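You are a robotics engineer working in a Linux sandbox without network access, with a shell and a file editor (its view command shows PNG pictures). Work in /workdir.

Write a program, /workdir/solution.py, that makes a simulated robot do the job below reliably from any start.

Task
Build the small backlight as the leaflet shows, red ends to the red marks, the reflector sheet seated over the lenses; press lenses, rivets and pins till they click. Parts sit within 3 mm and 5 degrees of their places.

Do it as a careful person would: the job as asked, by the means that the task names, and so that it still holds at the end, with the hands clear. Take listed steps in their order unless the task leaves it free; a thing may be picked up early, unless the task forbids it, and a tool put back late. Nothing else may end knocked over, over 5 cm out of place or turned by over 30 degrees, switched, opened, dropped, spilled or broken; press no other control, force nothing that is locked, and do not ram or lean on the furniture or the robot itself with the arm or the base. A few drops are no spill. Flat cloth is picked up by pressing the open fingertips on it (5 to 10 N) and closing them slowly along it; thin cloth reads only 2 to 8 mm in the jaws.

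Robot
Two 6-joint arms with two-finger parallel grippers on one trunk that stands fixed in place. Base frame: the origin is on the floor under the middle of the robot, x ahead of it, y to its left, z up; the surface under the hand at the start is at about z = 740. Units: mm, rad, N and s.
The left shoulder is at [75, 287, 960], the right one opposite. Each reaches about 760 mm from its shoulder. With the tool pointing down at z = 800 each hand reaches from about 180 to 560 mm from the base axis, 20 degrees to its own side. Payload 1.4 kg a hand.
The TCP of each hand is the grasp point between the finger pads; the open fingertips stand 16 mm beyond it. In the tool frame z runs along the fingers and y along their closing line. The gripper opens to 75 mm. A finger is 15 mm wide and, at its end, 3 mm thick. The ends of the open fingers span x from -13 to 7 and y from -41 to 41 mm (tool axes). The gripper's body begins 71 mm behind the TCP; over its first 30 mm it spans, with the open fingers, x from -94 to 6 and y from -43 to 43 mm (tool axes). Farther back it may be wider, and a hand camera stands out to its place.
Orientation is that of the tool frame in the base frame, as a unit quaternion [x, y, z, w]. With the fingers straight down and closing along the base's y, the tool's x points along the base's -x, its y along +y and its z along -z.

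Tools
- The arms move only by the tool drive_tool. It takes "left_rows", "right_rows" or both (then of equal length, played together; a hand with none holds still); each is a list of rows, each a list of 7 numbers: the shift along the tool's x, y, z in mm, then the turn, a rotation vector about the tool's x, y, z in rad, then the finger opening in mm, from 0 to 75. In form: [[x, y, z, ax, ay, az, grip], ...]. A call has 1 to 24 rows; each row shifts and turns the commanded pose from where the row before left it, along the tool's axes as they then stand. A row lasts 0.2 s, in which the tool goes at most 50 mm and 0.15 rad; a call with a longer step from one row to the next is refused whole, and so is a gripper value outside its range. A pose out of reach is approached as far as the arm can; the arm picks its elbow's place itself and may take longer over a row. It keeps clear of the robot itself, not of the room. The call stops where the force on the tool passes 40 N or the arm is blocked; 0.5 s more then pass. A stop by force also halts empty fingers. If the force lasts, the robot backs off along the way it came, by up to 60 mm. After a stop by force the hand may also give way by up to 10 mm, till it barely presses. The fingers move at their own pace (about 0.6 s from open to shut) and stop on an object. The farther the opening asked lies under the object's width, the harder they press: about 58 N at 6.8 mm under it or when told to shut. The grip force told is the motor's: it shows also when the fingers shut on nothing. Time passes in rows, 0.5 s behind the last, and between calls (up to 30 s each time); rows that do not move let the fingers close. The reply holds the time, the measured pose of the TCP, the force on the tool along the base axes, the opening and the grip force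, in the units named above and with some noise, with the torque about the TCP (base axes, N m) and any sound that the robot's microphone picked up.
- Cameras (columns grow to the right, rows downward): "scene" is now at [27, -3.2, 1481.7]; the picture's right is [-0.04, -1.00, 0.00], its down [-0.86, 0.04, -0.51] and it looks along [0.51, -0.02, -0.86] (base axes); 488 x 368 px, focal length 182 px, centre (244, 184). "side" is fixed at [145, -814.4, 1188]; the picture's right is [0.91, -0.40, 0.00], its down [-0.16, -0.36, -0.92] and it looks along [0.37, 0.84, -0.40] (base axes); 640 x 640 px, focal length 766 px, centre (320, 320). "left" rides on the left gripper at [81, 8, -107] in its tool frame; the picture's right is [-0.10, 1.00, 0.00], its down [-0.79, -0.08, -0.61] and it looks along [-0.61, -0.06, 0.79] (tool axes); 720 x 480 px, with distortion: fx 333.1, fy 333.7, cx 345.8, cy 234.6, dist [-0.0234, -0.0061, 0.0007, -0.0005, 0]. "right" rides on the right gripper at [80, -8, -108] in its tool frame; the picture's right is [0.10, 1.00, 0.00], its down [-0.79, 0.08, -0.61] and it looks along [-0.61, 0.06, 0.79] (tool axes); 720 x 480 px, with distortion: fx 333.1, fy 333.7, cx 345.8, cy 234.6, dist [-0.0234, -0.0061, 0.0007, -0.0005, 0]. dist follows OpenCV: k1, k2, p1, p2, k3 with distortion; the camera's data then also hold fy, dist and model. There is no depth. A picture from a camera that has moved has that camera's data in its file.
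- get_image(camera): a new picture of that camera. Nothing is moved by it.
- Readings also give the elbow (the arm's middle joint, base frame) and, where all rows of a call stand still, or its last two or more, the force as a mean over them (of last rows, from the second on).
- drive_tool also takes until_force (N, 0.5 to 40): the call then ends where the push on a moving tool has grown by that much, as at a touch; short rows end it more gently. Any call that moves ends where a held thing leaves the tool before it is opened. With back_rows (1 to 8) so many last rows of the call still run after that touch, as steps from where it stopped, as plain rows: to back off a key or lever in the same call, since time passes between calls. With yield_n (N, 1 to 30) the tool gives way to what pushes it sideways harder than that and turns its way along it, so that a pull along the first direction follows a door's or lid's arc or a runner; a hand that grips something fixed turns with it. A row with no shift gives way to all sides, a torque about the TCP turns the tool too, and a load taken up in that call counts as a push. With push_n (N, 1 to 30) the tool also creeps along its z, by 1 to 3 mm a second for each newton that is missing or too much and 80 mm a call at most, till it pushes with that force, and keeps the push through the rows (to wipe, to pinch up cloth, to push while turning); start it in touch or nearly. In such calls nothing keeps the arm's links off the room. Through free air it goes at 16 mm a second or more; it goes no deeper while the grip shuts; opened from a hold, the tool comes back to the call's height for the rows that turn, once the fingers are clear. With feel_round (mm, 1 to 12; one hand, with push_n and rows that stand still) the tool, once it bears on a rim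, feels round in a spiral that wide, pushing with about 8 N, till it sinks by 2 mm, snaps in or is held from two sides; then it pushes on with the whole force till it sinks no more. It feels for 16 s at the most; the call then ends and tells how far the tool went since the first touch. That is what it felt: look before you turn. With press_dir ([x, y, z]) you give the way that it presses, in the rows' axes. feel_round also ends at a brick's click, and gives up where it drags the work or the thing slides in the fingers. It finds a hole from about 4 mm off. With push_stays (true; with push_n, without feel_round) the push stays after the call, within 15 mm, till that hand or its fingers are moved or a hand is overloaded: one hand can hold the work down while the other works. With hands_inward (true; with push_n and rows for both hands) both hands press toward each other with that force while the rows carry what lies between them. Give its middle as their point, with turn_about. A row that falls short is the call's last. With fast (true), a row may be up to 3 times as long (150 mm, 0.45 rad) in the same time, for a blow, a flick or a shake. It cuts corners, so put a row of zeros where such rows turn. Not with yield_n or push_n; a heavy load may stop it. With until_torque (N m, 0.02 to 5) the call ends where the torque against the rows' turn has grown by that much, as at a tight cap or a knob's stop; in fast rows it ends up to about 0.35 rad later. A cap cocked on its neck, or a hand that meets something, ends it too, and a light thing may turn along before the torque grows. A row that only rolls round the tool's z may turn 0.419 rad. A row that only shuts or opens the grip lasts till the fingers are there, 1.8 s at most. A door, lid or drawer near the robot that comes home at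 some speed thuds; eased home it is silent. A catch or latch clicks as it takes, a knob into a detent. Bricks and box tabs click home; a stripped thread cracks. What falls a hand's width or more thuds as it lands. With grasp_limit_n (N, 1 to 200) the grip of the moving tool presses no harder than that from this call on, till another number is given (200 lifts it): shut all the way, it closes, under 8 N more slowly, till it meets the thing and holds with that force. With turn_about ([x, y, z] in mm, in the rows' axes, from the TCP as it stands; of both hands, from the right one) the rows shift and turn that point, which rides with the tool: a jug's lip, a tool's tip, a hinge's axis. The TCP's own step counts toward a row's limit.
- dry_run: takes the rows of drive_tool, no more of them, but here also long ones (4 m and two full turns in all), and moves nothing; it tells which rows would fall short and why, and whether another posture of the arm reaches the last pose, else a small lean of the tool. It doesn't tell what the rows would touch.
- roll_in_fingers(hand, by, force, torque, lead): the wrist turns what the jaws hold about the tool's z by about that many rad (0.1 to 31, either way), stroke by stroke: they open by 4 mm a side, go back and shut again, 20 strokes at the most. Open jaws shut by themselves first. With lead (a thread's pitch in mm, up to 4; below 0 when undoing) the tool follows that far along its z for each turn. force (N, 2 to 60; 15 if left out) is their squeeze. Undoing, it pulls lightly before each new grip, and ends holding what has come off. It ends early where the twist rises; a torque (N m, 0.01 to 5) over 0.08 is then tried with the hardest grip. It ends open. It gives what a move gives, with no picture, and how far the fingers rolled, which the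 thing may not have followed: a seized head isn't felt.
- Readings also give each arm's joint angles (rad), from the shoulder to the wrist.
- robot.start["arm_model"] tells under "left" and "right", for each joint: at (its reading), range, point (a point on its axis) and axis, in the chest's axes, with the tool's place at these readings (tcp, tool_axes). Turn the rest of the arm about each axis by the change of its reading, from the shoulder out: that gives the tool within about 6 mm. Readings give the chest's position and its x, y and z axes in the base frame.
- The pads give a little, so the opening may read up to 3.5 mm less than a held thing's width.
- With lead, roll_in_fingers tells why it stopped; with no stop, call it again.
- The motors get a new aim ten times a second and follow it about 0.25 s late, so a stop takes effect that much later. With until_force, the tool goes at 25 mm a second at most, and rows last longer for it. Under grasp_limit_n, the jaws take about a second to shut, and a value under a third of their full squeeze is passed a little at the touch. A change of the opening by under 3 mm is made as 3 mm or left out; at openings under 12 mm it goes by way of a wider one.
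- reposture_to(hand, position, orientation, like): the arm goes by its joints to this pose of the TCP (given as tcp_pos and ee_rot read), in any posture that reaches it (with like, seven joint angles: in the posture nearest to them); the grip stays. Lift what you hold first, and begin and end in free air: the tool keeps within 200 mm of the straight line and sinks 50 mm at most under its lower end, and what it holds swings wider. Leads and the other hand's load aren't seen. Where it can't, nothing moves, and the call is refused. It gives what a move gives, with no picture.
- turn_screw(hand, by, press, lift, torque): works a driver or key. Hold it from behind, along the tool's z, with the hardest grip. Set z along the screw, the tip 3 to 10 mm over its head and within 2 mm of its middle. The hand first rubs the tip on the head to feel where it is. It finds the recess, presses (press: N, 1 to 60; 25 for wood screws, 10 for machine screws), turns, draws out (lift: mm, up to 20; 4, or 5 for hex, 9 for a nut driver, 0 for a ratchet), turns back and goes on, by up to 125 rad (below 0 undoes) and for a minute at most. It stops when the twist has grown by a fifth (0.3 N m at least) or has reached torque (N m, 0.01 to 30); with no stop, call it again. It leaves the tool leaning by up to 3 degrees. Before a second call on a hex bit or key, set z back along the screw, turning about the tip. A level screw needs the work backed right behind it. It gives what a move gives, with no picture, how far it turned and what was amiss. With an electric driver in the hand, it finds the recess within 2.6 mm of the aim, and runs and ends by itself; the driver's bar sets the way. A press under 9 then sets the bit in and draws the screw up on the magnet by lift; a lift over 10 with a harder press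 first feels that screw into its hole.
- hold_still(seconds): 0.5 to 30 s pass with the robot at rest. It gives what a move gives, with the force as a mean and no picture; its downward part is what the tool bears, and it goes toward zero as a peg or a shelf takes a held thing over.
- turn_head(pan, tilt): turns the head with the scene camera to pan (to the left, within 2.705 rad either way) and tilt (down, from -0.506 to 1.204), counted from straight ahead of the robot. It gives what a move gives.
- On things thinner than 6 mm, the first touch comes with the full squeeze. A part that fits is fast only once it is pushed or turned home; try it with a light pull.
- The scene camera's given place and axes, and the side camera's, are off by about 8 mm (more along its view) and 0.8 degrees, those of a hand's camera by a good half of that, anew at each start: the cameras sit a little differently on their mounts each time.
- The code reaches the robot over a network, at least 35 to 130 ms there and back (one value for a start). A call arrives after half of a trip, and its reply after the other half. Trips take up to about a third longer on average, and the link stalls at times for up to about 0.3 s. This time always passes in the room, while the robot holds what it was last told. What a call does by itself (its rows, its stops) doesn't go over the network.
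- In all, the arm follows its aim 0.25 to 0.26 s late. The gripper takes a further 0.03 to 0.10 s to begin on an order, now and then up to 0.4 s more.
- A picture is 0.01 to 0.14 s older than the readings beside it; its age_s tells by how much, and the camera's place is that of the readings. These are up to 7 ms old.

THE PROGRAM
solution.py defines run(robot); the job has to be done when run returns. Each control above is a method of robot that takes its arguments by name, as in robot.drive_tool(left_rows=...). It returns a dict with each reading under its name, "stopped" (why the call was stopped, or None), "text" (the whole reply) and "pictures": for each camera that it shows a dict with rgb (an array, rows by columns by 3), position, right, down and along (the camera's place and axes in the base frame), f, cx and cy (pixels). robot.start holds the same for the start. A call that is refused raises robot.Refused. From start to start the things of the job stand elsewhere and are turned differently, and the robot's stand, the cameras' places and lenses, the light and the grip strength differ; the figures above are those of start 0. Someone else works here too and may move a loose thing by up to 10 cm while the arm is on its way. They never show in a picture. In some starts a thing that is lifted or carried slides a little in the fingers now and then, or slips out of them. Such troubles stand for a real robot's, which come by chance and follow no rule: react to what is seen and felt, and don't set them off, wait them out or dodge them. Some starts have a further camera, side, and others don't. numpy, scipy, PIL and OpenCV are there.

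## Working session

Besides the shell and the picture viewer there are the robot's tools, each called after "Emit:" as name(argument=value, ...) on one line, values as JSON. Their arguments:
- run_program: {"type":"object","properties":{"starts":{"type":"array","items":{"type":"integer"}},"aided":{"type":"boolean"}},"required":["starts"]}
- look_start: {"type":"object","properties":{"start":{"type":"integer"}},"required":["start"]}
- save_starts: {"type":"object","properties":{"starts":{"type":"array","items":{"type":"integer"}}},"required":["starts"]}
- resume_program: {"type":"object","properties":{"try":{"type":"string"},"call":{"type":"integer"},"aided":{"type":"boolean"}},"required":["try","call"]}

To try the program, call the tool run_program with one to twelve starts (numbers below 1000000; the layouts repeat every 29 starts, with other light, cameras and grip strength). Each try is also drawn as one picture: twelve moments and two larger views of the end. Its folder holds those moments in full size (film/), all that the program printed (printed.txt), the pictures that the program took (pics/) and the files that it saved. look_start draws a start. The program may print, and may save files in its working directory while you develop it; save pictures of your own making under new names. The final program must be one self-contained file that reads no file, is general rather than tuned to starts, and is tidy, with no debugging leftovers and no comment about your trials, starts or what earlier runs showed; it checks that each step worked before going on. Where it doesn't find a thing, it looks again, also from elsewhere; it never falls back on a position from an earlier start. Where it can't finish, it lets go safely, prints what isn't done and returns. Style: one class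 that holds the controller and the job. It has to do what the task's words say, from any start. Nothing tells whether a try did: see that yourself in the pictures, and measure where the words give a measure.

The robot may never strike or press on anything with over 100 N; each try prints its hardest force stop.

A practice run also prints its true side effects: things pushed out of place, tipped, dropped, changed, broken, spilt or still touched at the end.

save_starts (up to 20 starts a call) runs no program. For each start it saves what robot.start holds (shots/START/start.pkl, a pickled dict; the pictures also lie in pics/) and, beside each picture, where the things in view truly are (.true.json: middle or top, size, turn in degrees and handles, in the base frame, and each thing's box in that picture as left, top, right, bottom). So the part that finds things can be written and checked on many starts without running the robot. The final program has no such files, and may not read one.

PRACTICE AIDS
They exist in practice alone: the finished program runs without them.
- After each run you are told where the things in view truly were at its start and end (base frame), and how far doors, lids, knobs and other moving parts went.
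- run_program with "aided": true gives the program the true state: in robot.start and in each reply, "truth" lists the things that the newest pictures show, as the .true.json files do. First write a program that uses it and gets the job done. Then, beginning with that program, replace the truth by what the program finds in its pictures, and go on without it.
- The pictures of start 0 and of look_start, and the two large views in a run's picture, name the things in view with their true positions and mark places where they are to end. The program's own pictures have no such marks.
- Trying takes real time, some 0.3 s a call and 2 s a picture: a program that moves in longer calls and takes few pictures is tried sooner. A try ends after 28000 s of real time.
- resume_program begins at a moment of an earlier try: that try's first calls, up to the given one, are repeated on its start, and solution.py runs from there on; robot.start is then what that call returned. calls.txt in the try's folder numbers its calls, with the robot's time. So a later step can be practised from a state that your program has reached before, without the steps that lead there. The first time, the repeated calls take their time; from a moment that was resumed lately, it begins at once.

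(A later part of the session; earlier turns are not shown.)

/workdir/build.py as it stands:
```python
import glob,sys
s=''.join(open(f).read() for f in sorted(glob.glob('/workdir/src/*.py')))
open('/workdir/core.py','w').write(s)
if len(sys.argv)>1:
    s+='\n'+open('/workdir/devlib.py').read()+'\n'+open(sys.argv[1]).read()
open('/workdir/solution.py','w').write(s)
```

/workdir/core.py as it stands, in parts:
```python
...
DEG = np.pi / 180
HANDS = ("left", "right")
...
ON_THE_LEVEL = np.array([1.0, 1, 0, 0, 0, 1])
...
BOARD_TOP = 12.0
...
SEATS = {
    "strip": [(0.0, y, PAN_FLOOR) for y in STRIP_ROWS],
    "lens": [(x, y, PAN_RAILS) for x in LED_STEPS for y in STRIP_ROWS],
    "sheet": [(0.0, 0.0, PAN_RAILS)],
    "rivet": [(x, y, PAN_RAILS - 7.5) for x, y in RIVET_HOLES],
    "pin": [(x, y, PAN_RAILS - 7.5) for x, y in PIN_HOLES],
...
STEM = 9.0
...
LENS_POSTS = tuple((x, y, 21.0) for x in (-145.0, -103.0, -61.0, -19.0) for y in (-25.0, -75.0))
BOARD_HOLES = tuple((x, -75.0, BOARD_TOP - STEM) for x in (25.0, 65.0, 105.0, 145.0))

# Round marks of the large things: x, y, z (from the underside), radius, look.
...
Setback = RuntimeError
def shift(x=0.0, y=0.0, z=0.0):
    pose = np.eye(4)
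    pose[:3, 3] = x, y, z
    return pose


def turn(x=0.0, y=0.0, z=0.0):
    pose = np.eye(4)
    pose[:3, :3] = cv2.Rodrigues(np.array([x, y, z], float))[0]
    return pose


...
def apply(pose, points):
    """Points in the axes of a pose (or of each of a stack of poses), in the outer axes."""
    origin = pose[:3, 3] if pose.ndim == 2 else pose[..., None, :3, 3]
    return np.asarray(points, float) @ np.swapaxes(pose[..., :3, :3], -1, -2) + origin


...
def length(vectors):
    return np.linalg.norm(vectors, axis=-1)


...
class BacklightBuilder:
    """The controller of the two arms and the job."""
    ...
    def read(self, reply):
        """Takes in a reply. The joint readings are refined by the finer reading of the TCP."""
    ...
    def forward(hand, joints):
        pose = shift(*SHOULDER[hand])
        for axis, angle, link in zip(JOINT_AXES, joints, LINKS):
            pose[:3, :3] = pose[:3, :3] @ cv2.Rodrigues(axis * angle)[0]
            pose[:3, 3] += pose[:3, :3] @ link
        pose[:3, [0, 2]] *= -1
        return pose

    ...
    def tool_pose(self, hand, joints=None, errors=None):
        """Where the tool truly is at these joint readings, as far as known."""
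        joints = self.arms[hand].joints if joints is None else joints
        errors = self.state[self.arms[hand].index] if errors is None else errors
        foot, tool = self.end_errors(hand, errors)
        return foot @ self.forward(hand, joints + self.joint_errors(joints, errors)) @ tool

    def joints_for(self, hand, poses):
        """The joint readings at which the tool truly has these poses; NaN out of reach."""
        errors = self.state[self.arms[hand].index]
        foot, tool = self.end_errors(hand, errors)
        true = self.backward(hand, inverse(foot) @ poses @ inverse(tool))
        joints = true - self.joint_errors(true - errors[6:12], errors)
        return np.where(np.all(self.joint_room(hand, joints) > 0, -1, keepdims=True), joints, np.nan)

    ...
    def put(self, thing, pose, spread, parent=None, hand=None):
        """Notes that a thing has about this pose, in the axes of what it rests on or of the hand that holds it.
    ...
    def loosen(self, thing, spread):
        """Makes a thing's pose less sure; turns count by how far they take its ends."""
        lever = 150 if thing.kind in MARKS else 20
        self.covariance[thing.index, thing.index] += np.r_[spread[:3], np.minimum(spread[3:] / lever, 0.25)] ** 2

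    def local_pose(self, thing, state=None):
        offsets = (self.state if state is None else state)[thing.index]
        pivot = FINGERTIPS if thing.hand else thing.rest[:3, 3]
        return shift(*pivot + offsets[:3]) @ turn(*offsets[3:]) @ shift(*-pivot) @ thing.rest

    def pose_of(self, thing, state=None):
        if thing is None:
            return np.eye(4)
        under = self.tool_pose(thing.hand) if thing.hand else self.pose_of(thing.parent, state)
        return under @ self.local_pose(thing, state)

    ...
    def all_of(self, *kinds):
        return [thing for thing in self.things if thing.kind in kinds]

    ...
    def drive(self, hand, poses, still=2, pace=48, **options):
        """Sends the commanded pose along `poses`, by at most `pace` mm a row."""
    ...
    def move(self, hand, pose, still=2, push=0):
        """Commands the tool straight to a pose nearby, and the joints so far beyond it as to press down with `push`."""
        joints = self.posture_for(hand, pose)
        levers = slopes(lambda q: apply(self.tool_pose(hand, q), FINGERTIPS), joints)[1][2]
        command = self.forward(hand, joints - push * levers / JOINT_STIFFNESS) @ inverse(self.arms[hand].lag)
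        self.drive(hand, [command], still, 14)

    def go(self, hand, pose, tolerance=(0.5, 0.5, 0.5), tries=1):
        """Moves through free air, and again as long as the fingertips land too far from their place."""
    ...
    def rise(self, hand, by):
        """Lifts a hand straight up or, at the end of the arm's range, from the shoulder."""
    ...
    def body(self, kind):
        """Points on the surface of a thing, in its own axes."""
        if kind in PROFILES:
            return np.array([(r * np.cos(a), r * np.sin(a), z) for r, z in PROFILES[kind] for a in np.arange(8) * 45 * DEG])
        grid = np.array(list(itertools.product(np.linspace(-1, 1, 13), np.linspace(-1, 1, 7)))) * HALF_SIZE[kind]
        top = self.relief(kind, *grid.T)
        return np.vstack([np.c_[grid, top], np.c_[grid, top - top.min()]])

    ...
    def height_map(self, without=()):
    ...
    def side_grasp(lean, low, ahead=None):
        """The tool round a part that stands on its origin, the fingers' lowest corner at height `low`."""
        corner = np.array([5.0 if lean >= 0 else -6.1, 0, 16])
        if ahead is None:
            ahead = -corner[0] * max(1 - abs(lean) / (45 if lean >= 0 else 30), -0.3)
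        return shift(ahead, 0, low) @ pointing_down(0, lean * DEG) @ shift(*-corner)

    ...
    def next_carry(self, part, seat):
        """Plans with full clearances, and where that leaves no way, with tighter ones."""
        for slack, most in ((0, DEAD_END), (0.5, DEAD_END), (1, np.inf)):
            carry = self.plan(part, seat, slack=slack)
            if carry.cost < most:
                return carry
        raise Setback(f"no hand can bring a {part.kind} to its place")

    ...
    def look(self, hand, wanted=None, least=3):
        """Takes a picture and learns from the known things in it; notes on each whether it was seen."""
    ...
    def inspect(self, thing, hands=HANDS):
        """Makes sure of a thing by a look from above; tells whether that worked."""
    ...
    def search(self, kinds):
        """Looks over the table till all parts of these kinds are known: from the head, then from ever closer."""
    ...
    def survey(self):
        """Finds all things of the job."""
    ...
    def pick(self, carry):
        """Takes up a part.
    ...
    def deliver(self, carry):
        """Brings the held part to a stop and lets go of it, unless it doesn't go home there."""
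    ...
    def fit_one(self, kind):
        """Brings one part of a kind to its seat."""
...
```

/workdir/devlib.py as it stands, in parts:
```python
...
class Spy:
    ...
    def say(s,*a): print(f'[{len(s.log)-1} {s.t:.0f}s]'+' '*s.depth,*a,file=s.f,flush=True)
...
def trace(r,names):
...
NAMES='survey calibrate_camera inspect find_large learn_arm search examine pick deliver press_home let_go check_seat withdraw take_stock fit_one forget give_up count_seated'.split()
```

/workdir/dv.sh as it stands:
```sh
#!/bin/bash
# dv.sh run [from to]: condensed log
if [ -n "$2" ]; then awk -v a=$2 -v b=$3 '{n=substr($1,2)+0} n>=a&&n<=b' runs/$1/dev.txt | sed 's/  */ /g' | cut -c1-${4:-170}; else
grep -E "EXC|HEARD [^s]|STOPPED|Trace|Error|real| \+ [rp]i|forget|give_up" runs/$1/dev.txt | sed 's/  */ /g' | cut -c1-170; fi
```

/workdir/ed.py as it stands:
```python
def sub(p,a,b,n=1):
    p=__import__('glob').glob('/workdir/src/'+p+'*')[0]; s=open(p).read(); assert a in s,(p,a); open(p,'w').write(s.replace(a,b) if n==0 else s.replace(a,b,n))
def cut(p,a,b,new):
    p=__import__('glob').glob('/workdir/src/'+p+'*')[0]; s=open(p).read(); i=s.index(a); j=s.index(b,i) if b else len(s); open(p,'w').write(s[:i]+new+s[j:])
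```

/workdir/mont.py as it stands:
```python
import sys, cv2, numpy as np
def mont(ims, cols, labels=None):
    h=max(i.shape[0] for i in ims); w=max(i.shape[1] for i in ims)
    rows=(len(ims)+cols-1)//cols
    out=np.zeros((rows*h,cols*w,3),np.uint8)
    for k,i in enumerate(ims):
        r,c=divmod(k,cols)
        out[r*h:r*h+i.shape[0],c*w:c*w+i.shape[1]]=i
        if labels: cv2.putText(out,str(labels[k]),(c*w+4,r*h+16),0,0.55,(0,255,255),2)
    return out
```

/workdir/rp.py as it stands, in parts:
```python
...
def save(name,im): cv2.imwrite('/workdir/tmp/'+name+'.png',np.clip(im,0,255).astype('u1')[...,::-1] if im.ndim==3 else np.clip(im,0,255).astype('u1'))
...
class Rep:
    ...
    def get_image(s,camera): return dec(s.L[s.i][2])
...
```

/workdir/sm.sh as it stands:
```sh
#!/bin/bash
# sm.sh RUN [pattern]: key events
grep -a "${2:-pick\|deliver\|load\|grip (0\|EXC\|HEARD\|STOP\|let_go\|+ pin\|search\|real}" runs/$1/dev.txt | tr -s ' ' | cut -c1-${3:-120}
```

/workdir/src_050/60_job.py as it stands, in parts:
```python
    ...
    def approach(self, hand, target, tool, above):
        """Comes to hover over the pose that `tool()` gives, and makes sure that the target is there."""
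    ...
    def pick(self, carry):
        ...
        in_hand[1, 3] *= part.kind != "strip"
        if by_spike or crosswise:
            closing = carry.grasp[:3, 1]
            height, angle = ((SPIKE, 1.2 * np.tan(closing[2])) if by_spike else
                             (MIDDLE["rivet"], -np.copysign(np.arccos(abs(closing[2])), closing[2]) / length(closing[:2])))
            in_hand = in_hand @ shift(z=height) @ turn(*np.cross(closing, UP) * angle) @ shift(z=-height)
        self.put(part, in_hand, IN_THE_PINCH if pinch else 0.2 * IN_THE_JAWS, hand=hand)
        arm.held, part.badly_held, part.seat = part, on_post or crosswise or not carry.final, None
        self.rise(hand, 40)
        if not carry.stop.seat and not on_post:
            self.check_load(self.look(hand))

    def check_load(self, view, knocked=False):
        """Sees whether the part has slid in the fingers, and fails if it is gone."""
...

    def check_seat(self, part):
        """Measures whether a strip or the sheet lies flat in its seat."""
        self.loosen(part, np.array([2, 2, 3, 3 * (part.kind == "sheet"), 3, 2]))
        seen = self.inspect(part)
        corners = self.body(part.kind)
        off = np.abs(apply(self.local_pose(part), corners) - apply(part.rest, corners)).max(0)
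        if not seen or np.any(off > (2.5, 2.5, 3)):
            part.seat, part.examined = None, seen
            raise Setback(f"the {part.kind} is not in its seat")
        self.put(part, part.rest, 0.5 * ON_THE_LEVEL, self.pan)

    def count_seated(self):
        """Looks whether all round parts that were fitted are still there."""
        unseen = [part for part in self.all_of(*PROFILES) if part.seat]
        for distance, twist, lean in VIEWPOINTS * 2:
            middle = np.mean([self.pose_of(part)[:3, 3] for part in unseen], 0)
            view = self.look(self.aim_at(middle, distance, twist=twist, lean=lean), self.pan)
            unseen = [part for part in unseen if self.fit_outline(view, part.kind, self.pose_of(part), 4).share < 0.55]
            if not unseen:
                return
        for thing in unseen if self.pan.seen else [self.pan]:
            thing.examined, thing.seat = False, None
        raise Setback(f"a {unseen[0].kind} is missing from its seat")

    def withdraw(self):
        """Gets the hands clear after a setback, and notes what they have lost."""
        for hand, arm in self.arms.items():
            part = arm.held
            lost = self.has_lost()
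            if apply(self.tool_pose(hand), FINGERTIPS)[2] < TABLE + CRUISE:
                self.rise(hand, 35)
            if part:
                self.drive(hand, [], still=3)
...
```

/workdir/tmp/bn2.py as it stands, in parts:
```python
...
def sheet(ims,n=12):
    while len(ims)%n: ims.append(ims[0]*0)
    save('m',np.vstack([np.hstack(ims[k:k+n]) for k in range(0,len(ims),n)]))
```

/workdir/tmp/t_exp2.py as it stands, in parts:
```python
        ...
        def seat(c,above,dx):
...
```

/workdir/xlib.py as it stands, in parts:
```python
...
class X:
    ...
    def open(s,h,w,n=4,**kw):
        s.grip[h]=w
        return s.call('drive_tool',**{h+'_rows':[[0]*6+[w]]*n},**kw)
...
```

```bash
cd /workdir && ./sm.sh 050_start344 "press_home\|pick\|EXC\|load\|let_go" 150 | awk '{n=substr($1,2)+0} n>=500&&n<=700' | head -40; echo; ./sm.sh 050_start345 "pick\|EXC\|HEARD [^s]" 130 | tail -14; echo; python3 - <<'E'
import glob,re
# how often is the close look 'not seen' during picks, and what follows
from collections import Counter
C=Counter()
for f in sorted(glob.glob('/workdir/runs/04[3-6]_*/dev.txt')+glob.glob('/workdir/runs/050_*/dev.txt')):
    L=open(f,errors='ignore').read().split('\n')
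    for i,l in enumerate(L):
        m=re.search(r'\] +pick (\w+) (\w+)#',l)
        if not m: continue
        kind=m.group(2); last=None; out='ok'
        for k in L[i+1:i+80]:
            if re.search(r'\] +(deliver|withdraw)',k): break
            if 'EXC' in k: out='exc'
            q=re.search(r"look \w+ \('\w+', (\w+)\)",k)
            if q: last=q.group(1)
        C[kind,last,out]+=1
for k in sorted(C,key=str): print(k,C[k])
E
```

```text
[505 906s] load w 12.6 [-0.17 -0.55 -0.24 0.1 -1.1 -0.12] rivet#24:32/0.91/d0.3
[522 926s] load w 12.6 [-0.17 -0.5 -0.02 -0.04 -1.68 -0.06] rivet#24:34/0.86/d0.3
[538 944s] load w 12.4 [-0.06 -0.7 0.04 0.7 0.31 -0.24] rivet#24:28/0.55/d0.7
[547 960s] load w 12.4 [-0.41 -0.55 0.07 2.78 -0.08 -0.74] rivet#24:31/0.52/d0.6
[550 964s] let_go left [307. 143. 740.] None
[552 968s] pick left rivet#24[307. 143. 740.]y60t0 cost0.6 lean16 -> (-70.0, 59.0, 3.5)
[565 984s] EXC RuntimeError('the rivet did not come into the jaws')
[570 994s] pick right rivet#22[ 679.2 -256.5 740. ]y-3t0 cost15.4 lean36 -> [307. 145. 740.]
[579 1013s] load w 12.2 [-0.03 0.04 -0.1 -0.02 -0.19 0.02] rivet#22:45/0.25/d0.1
[581 1023s] load w 12.2 [ 0.05 0.04 -0.24 -0.11 -0.51 0.05] rivet#22:61/0.24/d0.1
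[584 1027s] let_go right [307. 145. 740.] None
[586 1030s] pick left rivet#22[307. 145. 740.]y50t0 cost1.1 lean4 -> (-70.0, 59.0, 3.5)
[597 1050s] load w 12.2 [-0.52 -0.06 -0.3 0. 0.01 -0. ] rivet#22:34/1.15/d0.6
[599 1052s] load w 12.2 [-0.5 -0.14 -0.26 -0.02 -0.01 0.03] rivet#22:23/0.96/d0.1
[599 1052s] press_home left 
[607 1062s] let_go left [-70. 59. 3.5] pan#9[462.1 143.2 740. ]y-95t0
[609 1065s] pick right rivet#23[ 773.8 -182.1 740. ]y-5t0 cost37.0 lean62 -> [ 539. -221. 752.]
[633 1104s] load w 7.8 [ 4.81 0.01 3.22 -0.3 -0.94 0.3 ] rivet#23:65/0.28/d5.8
[636 1115s] load w 7.8 [ 4.88 -0.18 2.99 0.77 -0.93 0.66] rivet#23:43/0.09/d0.1
[639 1120s] let_go right [305. 148.5 747. ] None
[641 1122s] pick right rivet#23[305. 148.5 747. ]y-90t90 cost16.3 lean38 -> [ 25. -75. 3.]
[652 1141s] load w 12.6 [-0.32 -0.01 -0.2 -0.01 -0.01 -0.01] rivet#23:36/0.32/d0.4
[655 1152s] load w 12.6 [-0.27 -0.01 -0.14 0.01 0.01 0.03] rivet#23:36/0.34/d0.1
[657 1154s] load w 12.6 [-0.29 -0.02 -0.1 -0.02 0.05 0.05] rivet#23:36/0.40/d0.1
[660 1158s] let_go right [ 25. -75. 3.] board#11[ 457.1 -206.4 740. ]y0t0
[662 1161s] pick right rivet#23[ 482.5 -281.2 743. ]y90t0 cost0.5 lean20 -> (70.0, -59.0, 3.5)
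[672 1177s] load w 12.4 [-0.31 -0.01 -0.26 0.06 -0.18 -0.03] rivet#23:61/0.19/d0.4
[674 1179s] load w 12.4 [-0.26 -0. -0.37 0.06 -0.54 -0.03] rivet#23:61/0.20/d0.1
[674 1179s] press_home right 
[682 1189s] let_go right [ 70. -59. 3.5] pan#9[462.9 143. 740. ]y-95t0
[691 1208s] pick left rivet#30[331.7 127. 740.6]y86t55 cost14.4 lean54 -> (-70.0, -59.0, 3.5)
[696 1226s] EXC RuntimeError('stopped in row 3 (left hand): the force on the tool passed its limit at 46 N (the readings are from after the stop); the

[454 816s] pick left rivet#25[293.2 -30.1 740. ]y-0t0 cost0.6 lean24 -> (-70.0, -59.0, 3.5)
[476 845s] pick right rivet#24[ 376.3 -452.1 740. ]y-1t0 cost10.9 lean12 -> [327. 75. 740.]
[492 881s] pick left rivet#24[327. 75. 740.]y90t0 cost0.4 lean20 -> (70.0, -59.0, 3.5)
[515 916s] pick right rivet#22[ 690.3 -252.4 740. ]y-0t0 cost4.2 lean40 -> (-70.0, 59.0, 3.5)
[538 952s] pick right rivet#23[ 752.2 -277.3 740. ]y-3t0 cost25.0 lean52 -> [343. 157. 740.]
[563 993s] pick left rivet#23[349. 227. 740.]y40t0 cost0.1 lean8 -> (70.0, 59.0, 3.5)
[587 1028s] pick right pin#26[ 486.8 -113.3 740. ]y-1t0 cost0.3 lean20 -> (-125.0, 0.0, 3.5)
[606 1059s] pick right pin#29[ 518.7 -288.7 743. ]y-3t0 cost0.6 lean24 -> (-69.0, 0.0, 3.5)
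[621 1079s] EXC RuntimeError('the pan is not where it was')
[662 1171s] EXC RuntimeError('the board is not to be found')
[693 1235s] EXC RuntimeError('the board is not to be found')
[724 1298s] EXC RuntimeError('the board is not to be found')
[755 1360s] EXC RuntimeError('the board is not to be found')
[764 1384s] EXC RuntimeError('the board is not where it was')

('lens', 'True', 'ok') 548
('pin', 'False', 'exc') 4
('pin', 'False', 'ok') 5
('pin', 'True', 'exc') 2
('pin', 'True', 'ok') 139
('rivet', 'False', 'exc') 10
('rivet', 'False', 'ok') 7
('rivet', 'True', 'exc') 5
('rivet', 'True', 'ok') 172
('sheet', 'True', 'ok') 35
('strip', 'False', 'ok') 15
('strip', 'True', 'exc') 2
('strip', 'True', 'ok') 76
```

```bash
cd /workdir && cat > tmp/e60.py <<'E'
from ed import *
sub('00','''BOARD_HOLES = tuple((x, -75.0, BOARD_TOP - STEM) for x in (25.0, 65.0, 105.0, 145.0))
''','''WIDE_HOLES = tuple((x, -75.0, BOARD_TOP - STEM) for x in (25.0, 65.0, 105.0, 145.0))
NARROW_HOLES = tuple((x, -25.0, z) for x, _, z in WIDE_HOLES)
''')
sub('45','BOARD_HOLES','WIDE_HOLES')
sub('60','''        self.rise(hand, 40)
        if not carry.stop.seat and not on_post:
            self.check_load(self.look(hand))
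''','''        if self.is_wedged(part):
            self.work_loose(hand)
        self.rise(hand, 40)
        if not carry.stop.seat and not on_post:
            self.check_load(self.look(hand))

    def is_wedged(self, part):
        holes = apply(self.pose_of(self.all_of("board")[0]), NARROW_HOLES)
        return part.kind == "pin" and length(holes - self.pose_of(part)[:3, 3]).min() < 7

    def work_loose(self, hand):
        """Twists the held pin out of a hole that is tight enough to lift the board with it."""
        pose, tool = self.pose_of(self.arms[hand].held), self.tool_pose(hand)
        strokes = pose @ [shift(z=0.3 * k) @ turn(z=0.25 * (-1) ** k) for k in range(44)] @ inverse(pose) @ tool
        postures = [joints for joints in self.joints_for(hand, strokes) if not np.isnan(joints).any()]
        self.drive(hand, [self.forward(hand, joints) @ inverse(self.arms[hand].lag) for joints in postures])
''')
cut('60','    def check_seat(self, part):','    def count_seated(self):','''    def check_seat(self, part):
        """Measures whether a strip or the sheet lies flat in its seat, and helps a sheet that has hung up."""
        corners = self.body(part.kind)
        for push in (4, 7, 10, None):
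            self.loosen(part, np.array([2, 2, 3, 3 * (part.kind == "sheet"), 3, 2]))
            seen = self.inspect(part)
            off = np.abs(apply(self.local_pose(part), corners) - apply(part.rest, corners)).max(0)
            if seen and np.all(off < ((2.5, 2.5, 3) if push else (3.5, 3.5, 6))):
                return self.put(part, part.rest, 0.5 * ON_THE_LEVEL, self.pan)
            if not (seen and push and part.kind == "sheet"):
                part.seat, part.examined = None, seen
                raise Setback(f"the {part.kind} is not in its seat")
            self.pat_down(part, push)

    def pat_down(self, sheet, push):
        """Sets the fingertips on the higher end of the sheet and strokes it into its seat."""
        spot = max((shift(x, 0, 0.6) for x in (-97, 97)), key=lambda spot: (self.local_pose(sheet) @ spot)[2, 3])
        touches = spot @ [turn(z=heading * DEG) @ self.side_grasp(lean, 0)
                          for heading in range(0, 360, 15) for lean in range(0, 41, 10)]
        tools = shift(z=4) @ self.pose_of(sheet) @ touches
        efforts = np.array([self.efforts(hand, tools, 20, self.height_map()) for hand in HANDS])
        side, best = np.unravel_index(efforts.argmin(), efforts.shape)
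        if np.isinf(efforts.min()):
            return
        hand, touch = HANDS[side], touches[best]
        self.arms[hand].grip = 20.0
        self.approach(hand, None, lambda: self.pose_of(sheet) @ touch, 35)
        self.go(hand, shift(z=1) @ self.pose_of(sheet) @ touch, (1, 1, 1), 4)
        self.move(hand, self.pose_of(self.pan) @ sheet.rest @ touch, push=push)
        self.rise(hand, 35)

''')
E
cat ed.py; PYTHONPATH=. python3 tmp/e60.py && grep -n "def count_seated" src/60_job.py && sed -n '/def calibrate_mount/,/^    def [a-z_]*(self, view, [^p]/p' src/30_vision.py | head -60; ./dv.sh 050_start344 0 12 200
```

```text
def sub(p,a,b,n=1):
    p=__import__('glob').glob('/workdir/src/'+p+'*')[0]; s=open(p).read(); assert a in s,(p,a); open(p,'w').write(s.replace(a,b) if n==0 else s.replace(a,b,n))
def cut(p,a,b,new):
    p=__import__('glob').glob('/workdir/src/'+p+'*')[0]; s=open(p).read(); i=s.index(a); j=s.index(b,i) if b else len(s); open(p,'w').write(s[:i]+new+s[j:])
265:    def count_seated(self):
    def calibrate_mount(self, views):
        """Finds how the camera sits on the hand from the fingers' outline; tells whether it fits."""
        arm = self.arms[views[0].hand]
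        shades = [np.log(view.rgb[..., 1] + 10) for view in views]
        gradients = [np.dstack([ndimage.gaussian_filter(shade, 3, order=order) for order in ((0, 1), (1, 0))])
                     for shade in shades]

        def mount(values):
            return arm.mount @ shift(*values[:3]) @ turn(*values[3:6])

        grid = np.array(list(itertools.product(np.arange(-20, 20.1, 1), repeat=2)))
        trials = []
        for depth in np.arange(-24, 24.1, 2):
            merit = 0
            for view, gradient in zip(views, gradients):
                at = np.array([0, 0, depth, 0, 0, 0])
                normals = self.finger_outline(view, mount(at))[1]
                pixels, jacobian = slopes(lambda v: self.finger_outline(view, mount(v))[0].ravel(), at)
                moved = (pixels + grid @ jacobian[:, :2].T).reshape(len(grid), -1, 2)
                merit = merit + np.tanh(12 * (self.sample(gradient, moved) * normals).sum(-1)).sum(1)
            trials.append((merit.max(), *grid[merit.argmax()], depth))
        values = np.r_[max(trials)[1:], 0, 0, 0, 0]
        prior = 0.3 / np.array([10, 10, 10, 0.4 * DEG, 0.4 * DEG, 0.4 * DEG, 0.3])
        for reach in (5, 4, 3, 2, 2, 2):
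            rows, gaps = [], []
            for view in views:
                pixels, normals = self.finger_outline(view, mount(values))
                found, strength = self.nearest_peaks(*self.steps_across(view.rgb[..., 1], pixels, normals, reach))
                jacobian = slopes(lambda v: (self.finger_outline(view, mount(v))[0] * normals).sum(1) + v[6], values)[1]
                rows.append(jacobian[strength > 5])
                gaps.append(found[strength > 5] - values[6])
            rows, gaps = np.vstack(rows), np.concatenate(gaps)
            weighted = rows.T / (1 + (gaps / (0.08 * reach ** 2)) ** 2)
            values = values + np.linalg.solve(weighted @ rows + np.diag(prior ** 2),
                                              weighted @ gaps - prior ** 2 * values)
        if np.sum(np.abs(gaps) < 0.6) < 25 * len(views):
            return False
        arm.mount = mount(values)
        for view in views:
            view.free = self.free_pixels(view)
        return True

    def find_discs(self, view, pose, mark, reach):
        """Pixels of the discs that look like this mark within `reach` of its place."""
        x, y, z, radius, look = mark
        middle = apply(pose, [x, y, z])
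        sight = view.camera[:3, 3] - middle
        grain = length(sight) / view.focal[0]
        facing = sight @ pose[:3, 2] / length(sight)
        if facing < 0.3 or radius * facing < 1.1 * grain:
            return []
        step, reach = radius / 6, max(reach, min(reach / facing, 20))
        rim = radius + {DARK: max(1.4, 0.35 * radius), BRIGHT: 1.2, YELLOW: 2.0}[look]
        half = int(np.ceil(rim / step))
        span = np.arange(-half - int(reach / step) - 2, half + int(reach / step) + 3) * step
        plane = np.stack(np.broadcast_arrays(x + span[None], y + span[:, None], z), -1)
        pixels = self.project(view, apply(pose, plane))
        colour = self.sample(view.rgb, pixels)
        shade = colour.mean(2)
        patch = {DARK: -shade, BRIGHT: shade, YELLOW: colour[..., :2].mean(2) - colour[..., 2]}[look]
[0 0s] survey
[0 0s] calibrate_camera left
[0 0s] calibrate_camera right
[3 7s] + pan#9[459. 159. 740.]y-94t0
[3 7s] + sheet#10[451. 547. 740.]y150t0
[3 7s] + board#11[ 455. -189. 740.]y0t0
[3 7s] find_large pan#9[459. 159. 740.]y-94t0 rec
[3 7s] inspect pan#9[459. 159. 740.]y-94t0
[5 16s] look left ('pan', True) pan#9:11/0.19/d19.6
[5 16s] find_large sheet#10[451. 547. 740.]y150t0 rec
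[5 16s] inspect sheet#10[455. 535. 740.]y150t0
[7 21s] look left ('sheet', True) sheet#10:25/0.11/d2.4
[7 21s] learn_arm left
[9 25s] look left pan#9:9/0.15/d1.8 sheet#10:6/0.08/d3.3
[11 29s] look left pan#9:8/0.23/d1.4
```

```bash
cd /workdir && ./dv.sh 050_start344 490 530 175 | cut -c1-175 | head -60; for r in runs/050_*; do python3 - $r <<'E'
import sys,re,numpy as np
hand=None; R={'left':[],'right':[]}
for l in open(sys.argv[1]+'/dev.txt',errors='ignore'):
    m=re.search(r'\] +(?:pick|deliver) (\w+)',l)
    if m: hand=m.group(1)
    m=re.search(r'load w.*(?:rivet|pin)#\d+:(\d+)/([\d.]+)/',l)
    if m: R[hand].append(float(m.group(2)))
print(sys.argv[1],{h:(len(v),round(float(np.median(v)),2) if v else None) for h,v in R.items()})
E
done
```

```text
[490 888s] look left ('rivet', True) pan#9:3/0.10/d1.3 sheet#10:7/0.34/d0.4 rivet#24:70/0.70/d0.3
[491 890s] mv [308.1 139.4 752.1] miss [-0.2 0.1 -0.2] F [-1.3 1.14 0.88] w 26.4
[492 891s] grip (0, 50) 12.8 [309.2 139.4 753. ]
[493 892s] mv [309.2 139.4 793. ] miss [-0.3 -0.3 -1.7] F [ 0.07 0.06 -1.53] w 12.8
[493 892s] deliver left rivet#24[306.9 140.2 777.9]y60t0 cost0.1 lean12 -> (-70.0, 59.0, 3.5)
[495 895s] look left ('pan', True) sheet#10:7/0.16/d0.8 rivet#23:49/0.42/d0.4 pin#27:63/0.51/d0.3 pan#9:4/0.34/d0.2
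[495 895s] load w 12.8 [-0.15 -0.6 -0.42 0.09 -0.08 -0.1 ] rivet#24:31/1.00/d0.8
[496 897s] mv [530.6 209.3 770.5] miss [-0.6 0.3 1. ] F [-0.24 0.07 0.95] w 12.8
[497 897s] look left pan#9:5/0.33/d0.8 sheet#10:8/0.36/d0.5 rivet#23:46/0.36/d0.4 pin#27:66/0.45/d0.1
[497 897s] load w 12.8 [-0.16 -0.61 -0.37 0.12 -0.12 -0.13] rivet#24:29/0.94/d0.1
[497 897s] press_home left 
[498 899s] mv [530.8 209.2 768.5] miss [-1. 0.1 -0.5] F [-0.4 0.19 1.17] w 12.6
[499 901s] mv [530.8 209.2 768.5] miss [ 0.4 -0.3 -0.8] F [-3.18 0.88 0.08] w 12.6
[500 902s] mv [530.8 209.2 764.5] miss [0. 0.3 0.7] F [ 0.53 -0.16 0.64] w 12.6
[501 903s] mv [530.8 209.2 759.5] miss [-0.3 -0. 3.6] F [-4.4 0.8 6.3] w 12.6
[502 904s] mv [530.8 209.2 759.5] miss [-1. 0.7 2. ] F [-0.5 1.3 15.9] w 12.6
[503 905s] mv [530.8 209.2 755.5] miss [-0.7 0.1 6.5] F [-4.6 1.5 11.4] w 12.6
[504 906s] mv [532.3 208.9 768.5] miss [ 0. 0.3 -0.2] F [-1.37 0.5 -0.77] w 12.6
[505 906s] look left pan#9:5/0.22/d0.5 sheet#10:7/0.24/d0.4 rivet#23:47/0.45/d0.0
[505 906s] load w 12.6 [-0.17 -0.55 -0.24 0.1 -1.1 -0.12] rivet#24:32/0.91/d0.3
[506 908s] mv [532.4 208.9 764.7] miss [ 0.7 -0.4 1.3] F [-5.06 0.7 0.82] w 12.6
[507 909s] mv [532.4 208.9 764.7] miss [0.7 0.4 0.3] F [-4.01 -0.04 0.54] w 12.6
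[508 911s] mv [532.4 208.9 764.7] miss [ 0.6 -1. 0.5] F [-1.95 0.26 0.63] w 12.6
[509 912s] mv [532.4 208.9 759.7] miss [0. 0.4 4.2] F [ 3.9 -1.3 10.2] w 12.6
[510 913s] mv [532.4 208.9 759.7] miss [-0.7 1. 2.6] F [ 1.5 -0.1 18.4] w 12.6
[511 914s] mv [532.4 208.9 755.7] miss [-0.1 -0.1 7.4] F [ 1.4 -0.7 14.7] w 12.6
[512 915s] mv [529.4 209.1 768.7] miss [-1.9 0.4 -2.7] F [ 5.16 -1.16 -1.52] w 12.6
[513 916s] mv [529.4 209.1 768.7] miss [0.1 0.4 0.1] F [-2.24 0.57 -0.46] w 12.6
[514 918s] mv [529.4 209.1 764.7] miss [-0.9 -0.2 1. ] F [ 1.11 -0.06 0.95] w 12.6
[515 919s] mv [529.4 209.1 764.7] miss [-0.3 0.4 0.1] F [-4.82 0.95 1.52] w 12.6
[516 920s] mv [529.4 209.1 759.7] miss [-0.6 -0.5 4.1] F [ 2.4 -0.6 9.7] w 12.6
[517 921s] mv [529.4 209.1 759.7] miss [-1.6 -0.6 2.7] F [ 1.9 0.4 16.6] w 12.6
[518 922s] mv [529.4 209.1 755.7] miss [-1. -0.2 7.3] F [-5.4 1.5 10.8] w 12.6
[519 923s] mv [530.7 208.1 768.7] miss [ 1. -1.4 0.2] F [-5.26 1.35 0.81] w 12.6
[520 924s] mv [530.7 208.1 768.7] miss [-1.5 0.2 -2.3] F [ 3.72 -0.71 -0.89] w 12.6
[521 926s] mv [530.7 208.1 768.7] miss [ 0.1 0.7 -0.3] F [-0.38 0.31 -1.12] w 12.6
[522 926s] look left pan#9:5/0.34/d1.2 sheet#10:9/0.80/d0.3 rivet#23:48/0.44/d0.3
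[522 926s] load w 12.6 [-0.17 -0.5 -0.02 -0.04 -1.68 -0.06] rivet#24:34/0.86/d0.3
[523 928s] mv [530.8 208.5 764.9] miss [ 0.9 -0.3 0.2] F [-4.21 0.45 0.93] w 12.6
[524 929s] mv [530.8 208.5 764.9] miss [0.8 0.1 0.4] F [-1.5 -0.52 0.68] w 12.6
[525 930s] mv [530.8 208.5 764.9] miss [ 0.5 -0.4 0.2] F [ 3.86 -0.96 2.26] w 12.6
[526 931s] mv [530.8 208.5 759.9] miss [ 0.3 -0.1 4.4] F [ 4. -1.1 8. ] w 12.6
[527 932s] mv [530.8 208.5 759.9] miss [-0.7 -0.7 2.6] F [ 1. 0.3 16.7] w 12.6
[528 933s] mv [530.8 208.5 755.9] miss [ 0.2 -0.1 7.7] F [ 2.9 0.7 14. ] w 12.6
[529 934s] mv [532.3 210.5 768.9] miss [-1.8 -0. -0.7] F [-2.29 0.5 -0.4 ] w 12.6
[530 936s] mv [532.3 210.5 768.9] miss [ 0.5 -0.7 0.7] F [-3.73 0.45 0.82] w 12.6
runs/050_start319 {'left': (10, 0.41), 'right': (23, 0.49)}
runs/050_start321 {'left': (2, 0.35), 'right': (22, 0.41)}
runs/050_start324 {'left': (10, 0.39), 'right': (6, 0.53)}
runs/050_start326 {'left': (16, 0.49), 'right': (12, 0.47)}
runs/050_start328 {'left': (0, None), 'right': (0, None)}
runs/050_start330 {'left': (12, 0.4), 'right': (15, 0.5)}
runs/050_start332 {'left': (7, 0.54), 'right': (6, 0.33)}
runs/050_start333 {'left': (8, 0.38), 'right': (13, 0.4)}
runs/050_start335 {'left': (4, 0.22), 'right': (24, 0.48)}
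runs/050_start340 {'left': (16, 0.39), 'right': (4, 0.55)}
runs/050_start344 {'left': (10, 0.92), 'right': (11, 0.24)}
runs/050_start345 {'left': (6, 0.72), 'right': (8, 0.46)}
```

```bash
cd /workdir && cat rp.py && cat > tmp/t_wedge.py <<'E'
def run(robot):
    r=Spy(robot); trace(r,NAMES+['work_loose','pat_down'])
    try:
        b=r.b=BacklightBuilder(r); b.survey()
        pins=[p for p in b.all_of('pin') if b.is_wedged(p)]
        r.say('wedged',len(pins))
        if pins:
            p=pins[0]; seat=SEATS['pin'][1]
            b.pick(b.next_carry(p,seat)); b.look(p.hand); r.get_image(camera='scene')
            b.deliver(b.next_carry(p,seat))
        else:
            b.fit_one('sheet')
            s=b.all_of('sheet')[0]
            b.pat_down(s,4); b.check_seat(s); b.pat_down(s,10); b.check_seat(s)
    except Exception: r.say(traceback.format_exc()); print(traceback.format_exc())
    r.save()
E
python3 build.py tmp/t_wedge.py; cat > tmp/a60.py <<'E'
import sys
from rp import *
E
```

```text
"""offline replay helpers"""
import zlib, pickle, numpy as np, cv2, importlib, subprocess, sys, glob
subprocess.run('cat /workdir/src/*.py > /workdir/core.py',shell=True)
from core import *
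from mont import mont
exec(open('/workdir/devlib.py').read())
np.set_printoptions(precision=2,suppress=True,linewidth=200)
def save(name,im): cv2.imwrite('/workdir/tmp/'+name+'.png',np.clip(im,0,255).astype('u1')[...,::-1] if im.ndim==3 else np.clip(im,0,255).astype('u1'))
def dec(o):
    o=dict(o); o['pictures']={c:{**p,'rgb':cv2.imdecode(p['rgb'],1) if p['rgb'].ndim<3 else p['rgb']} for c,p in o.get('pictures',{}).items()}; return o
class Rep:
    """photo(i) gives the view of log entry i"""
    def __init__(s,run):
        s.L=load_log(glob.glob(f'/workdir/runs/{run}')[0].split('/')[-1]); s.start=s.L[0][2]
        if len(s.start.get('pictures',{}))<3: s.start=pickle.load(open('/workdir/shots/0/start.pkl','rb'))
        s.b=BacklightBuilder(s)
        s.pics=[i for i,e in enumerate(s.L) if e[0]=='get_image' and e[1]['camera'] in HANDS]
    def get_image(s,camera): return dec(s.L[s.i][2])
    def rd(s,i):
        while 'left_tcp_pos' not in s.L[i][2]: i-=1
        return s.L[i][2]
    def photo(s,i,state=False):
        s.i=i
        if state: s.b.__dict__.update(pickle.loads(zlib.decompress(s.L[i][3]) if s.L[i][3][0]==120 else s.L[i][3])); s.b.covariance=s.b.covariance.astype(float); upgrade(s.b)
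        s.b.read(s.rd(i)); v=s.b.photo(s.L[i][1]['camera']); v.i=i; return v
def truth_of(R):
    T={}
    for e in R.L:
        for t in e[2].get('truth') or []:
            k=(*t['centre'],t['yaw'])
            if k not in T.setdefault(t['name'].split()[-1],[]): T[t['name'].split()[-1]].append(k)
    return T
def tru(R,i,k):
    return [(t["centre"],t["yaw"],t["tilt"],t["foot_top_z"]) for t in R.L[i][2].get("truth",[]) if k in t["name"]]
def seed(R,spread=15):
    b=R.b; T=truth_of(R); o=Record()
    x,y,z,a=T['pan'][0]; o.pan=b.add_thing('pan',shift(x,y,TABLE)@turn(z=a*DEG),spread*ON_THE_LEVEL)
    x,y,z,a=T['sheet'][0]; o.sheet=b.add_thing('sheet',shift(x,y,TABLE)@turn(z=a*DEG),spread*ON_THE_LEVEL)
    x,y,z,a=max(T['strip'],key=lambda t:t[1]); o.board=b.add_thing('board',shift(x,y,TABLE)@turn(z=a*DEG)@shift(y=-82),spread*ON_THE_LEVEL)
    o.strips=[b.add_thing('strip',shift(*p),ON_THE_LEVEL,o.board) for p in STRIP_RESTS]
    return o,T
def commands(R):
    b=R.b; c={}; out=[]; b.read(R.start)
    for h in HANDS: c[h]=b.forward(h,b.arms[h].joints)
    q0={h:b.arms[h].joints for h in HANDS}
    for i,e in enumerate(R.L):
        if e[0]!='drive_tool': continue
        b.read(e[2])
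        for h in HANDS:
            if h+'_rows' not in e[1]: continue
            c0=b.backward(h,c[h])
            for r in e[1][h+'_rows']: c[h]=c[h]@shift(*r[:3])@turn(*r[3:6])
            q=b.arms[h].joints; out.append(Record(i=i,h=h,q=q,q0=q0[h],c=b.backward(h,c[h]),c0=c0,n=len(e[1][h+'_rows']),rd=e[2])); q0[h]=q
            if e[2]['stopped']: c[h]=b.forward(h,q)
    return out
def spy_absorb(b):
    rec=[]
    def absorb(view,thing,points,pixels,*a):
        l=BacklightBuilder.absorb(b,view,thing,points,pixels,*a); rec.append((thing,np.array(points),np.array(pixels),l)); return l
    b.absorb=absorb; return rec
def overlay(b,v,rec):
    im=v.rgb.astype('u1').copy()
    for t in b.things:
        if t.kind in MARKS:
            P=b.pose_of(t)
            for p in b.project(v,apply(P,MARKS[t.kind][:,:3])): cv2.circle(im,tuple((p*16).astype(int)),16,(255,0,0),-1,cv2.LINE_AA,4)
    for t,pts,px,l in rec:
        for p,e in zip(px,l): cv2.circle(im,tuple(p.round().astype(int)),9,(0,255,255)); cv2.putText(im,f'{e:.1f}',tuple(p.astype(int)+9),0,.4,(0,255,255))
    return im
```

Emit:
run_program(starts=[345,328], aided=true)

```text
start 345: the program ran to its end; ended at 275 s after 106 calls; force stops 0; side effects: none; picture: runs/051_start345/film.png
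truly, at the start (base frame, mm): small backlight pan middle [493.0, 115.0, 759.0], turned 79.0 degrees; short backlight strip middle [454.0, -181.0, 765.0], turned 0.0 degrees; short backlight strip middle [453.0, -231.0, 765.0], turned 0.0 degrees; small reflector sheet middle [518.0, 521.0, 753.0], turned 12.0 degrees; clip-on lens middle [308.0, -287.0, 765.0], turned -90.0 degrees; clip-on lens middle [350.0, -287.0, 765.0], turned -90.0 degrees; clip-on lens middle [392.0, -287.0, 765.0], turned -90.0 degrees; clip-on lens middle [434.0, -288.0, 765.0], turned -90.0 degrees; clip-on lens middle [308.0, -337.0, 765.0], turned -90.0 degrees; clip-on lens middle [350.0, -337.0, 765.0], turned -90.0 degrees; clip-on lens middle [392.0, -337.0, 765.0], turned -90.0 degrees; clip-on lens middle [434.0, -338.0, 765.0], turned -90.0 degrees; push rivet middle [377.0, -452.0, 749.0], turned 157.0 degrees; push rivet middle [293.0, -30.0, 749.0], turned 4.0 degrees; push rivet middle [752.0, -277.0, 749.0], turned 48.0 degrees; push rivet middle [690.0, -252.0, 749.0], turned 96.0 degrees
truly, at the end (base frame, mm): small backlight pan middle [493.0, 115.0, 759.0], turned 79.0 degrees; short backlight strip middle [450.0, -181.0, 765.0], turned -1.0 degrees; short backlight strip middle [449.0, -231.0, 765.0], turned -1.0 degrees; small reflector sheet middle [518.0, 521.0, 753.0], turned 12.0 degrees; clip-on lens middle [303.0, -286.0, 765.0], turned -91.0 degrees; clip-on lens middle [345.0, -286.0, 765.0], turned -91.0 degrees; clip-on lens middle [387.0, -287.0, 765.0], turned -91.0 degrees; clip-on lens middle [429.0, -287.0, 765.0], turned -91.0 degrees; clip-on lens middle [303.0, -336.0, 765.0], turned -91.0 degrees; clip-on lens middle [345.0, -336.0, 765.0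], turned -91.0 degrees; clip-on lens middle [387.0, -337.0, 765.0], turned -91.0 degrees; clip-on lens middle [429.0, -337.0, 765.0], turned -91.0 degrees; push rivet middle [377.0, -452.0, 749.0], turned 157.0 degrees; push rivet middle [752.0, -277.0, 749.0], turned 48.0 degrees; push rivet middle [690.0, -252.0, 749.0], turned 96.0 degrees; support pin middle [480.0, 48.0, 760.0], turned -68.0 degrees

start 328: the program ran to its end; ended at 255 s after 110 calls; force stops 0; side effects: none; picture: runs/051_start328/film.png
truly, at the start (base frame, mm): small backlight pan middle [416.0, 176.0, 759.0], turned -82.0 degrees; short backlight strip middle [405.0, -73.0, 765.0], turned 0.0 degrees; short backlight strip middle [405.0, -123.0, 765.0], turned 0.0 degrees; small reflector sheet middle [423.0, 571.0, 753.0], turned 151.0 degrees; clip-on lens middle [260.0, -180.0, 765.0], turned -90.0 degrees; clip-on lens middle [302.0, -180.0, 765.0], turned -90.0 degrees; clip-on lens middle [344.0, -180.0, 765.0], turned -90.0 degrees; clip-on lens middle [386.0, -180.0, 765.0], turned -90.0 degrees; clip-on lens middle [260.0, -230.0, 765.0], turned -90.0 degrees; clip-on lens middle [302.0, -230.0, 765.0], turned -90.0 degrees; clip-on lens middle [344.0, -230.0, 765.0], turned -90.0 degrees; clip-on lens middle [386.0, -230.0, 765.0], turned -90.0 degrees; push rivet middle [635.0, -111.0, 749.0], turned -166.0 degrees; push rivet middle [419.0, -301.0, 749.0], turned -59.0 degrees; push rivet middle [616.0, -72.0, 749.0], turned 76.0 degrees; push rivet middle [470.0, -364.0, 749.0], turned 9.0 degrees
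truly, at the end (base frame, mm): small backlight pan middle [416.0, 176.0, 759.0], turned -82.0 degrees; short backlight strip middle [405.0, -73.0, 765.0], turned 0.0 degrees; short backlight strip middle [405.0, -123.0, 765.0], turned 0.0 degrees; small reflector sheet middle [415.0, 175.0, 764.0], turned 98.0 degrees; clip-on lens middle [260.0, -180.0, 765.0], turned -90.0 degrees; clip-on lens middle [302.0, -180.0, 765.0], turned -90.0 degrees; clip-on lens middle [344.0, -180.0, 765.0], turned -90.0 degrees; clip-on lens middle [386.0, -180.0, 765.0], turned -90.0 degrees; clip-on lens middle [260.0, -230.0, 765.0], turned -90.0 degrees; clip-on lens middle [302.0, -230.0, 765.0], turned -90.0 degrees; clip-on lens middle [344.0, -230.0, 765.0], turned -90.0 degrees; clip-on lens middle [386.0, -230.0, 765.0], turned -90.0 degrees; push rivet middle [635.0, -111.0, 749.0], turned -166.0 degrees; push rivet middle [419.0, -301.0, 749.0], turned -59.0 degrees; push rivet middle [616.0, -72.0, 749.0], turned 76.0 degrees; push rivet middle [470.0, -364.0, 749.0], turned 9.0 degrees
```

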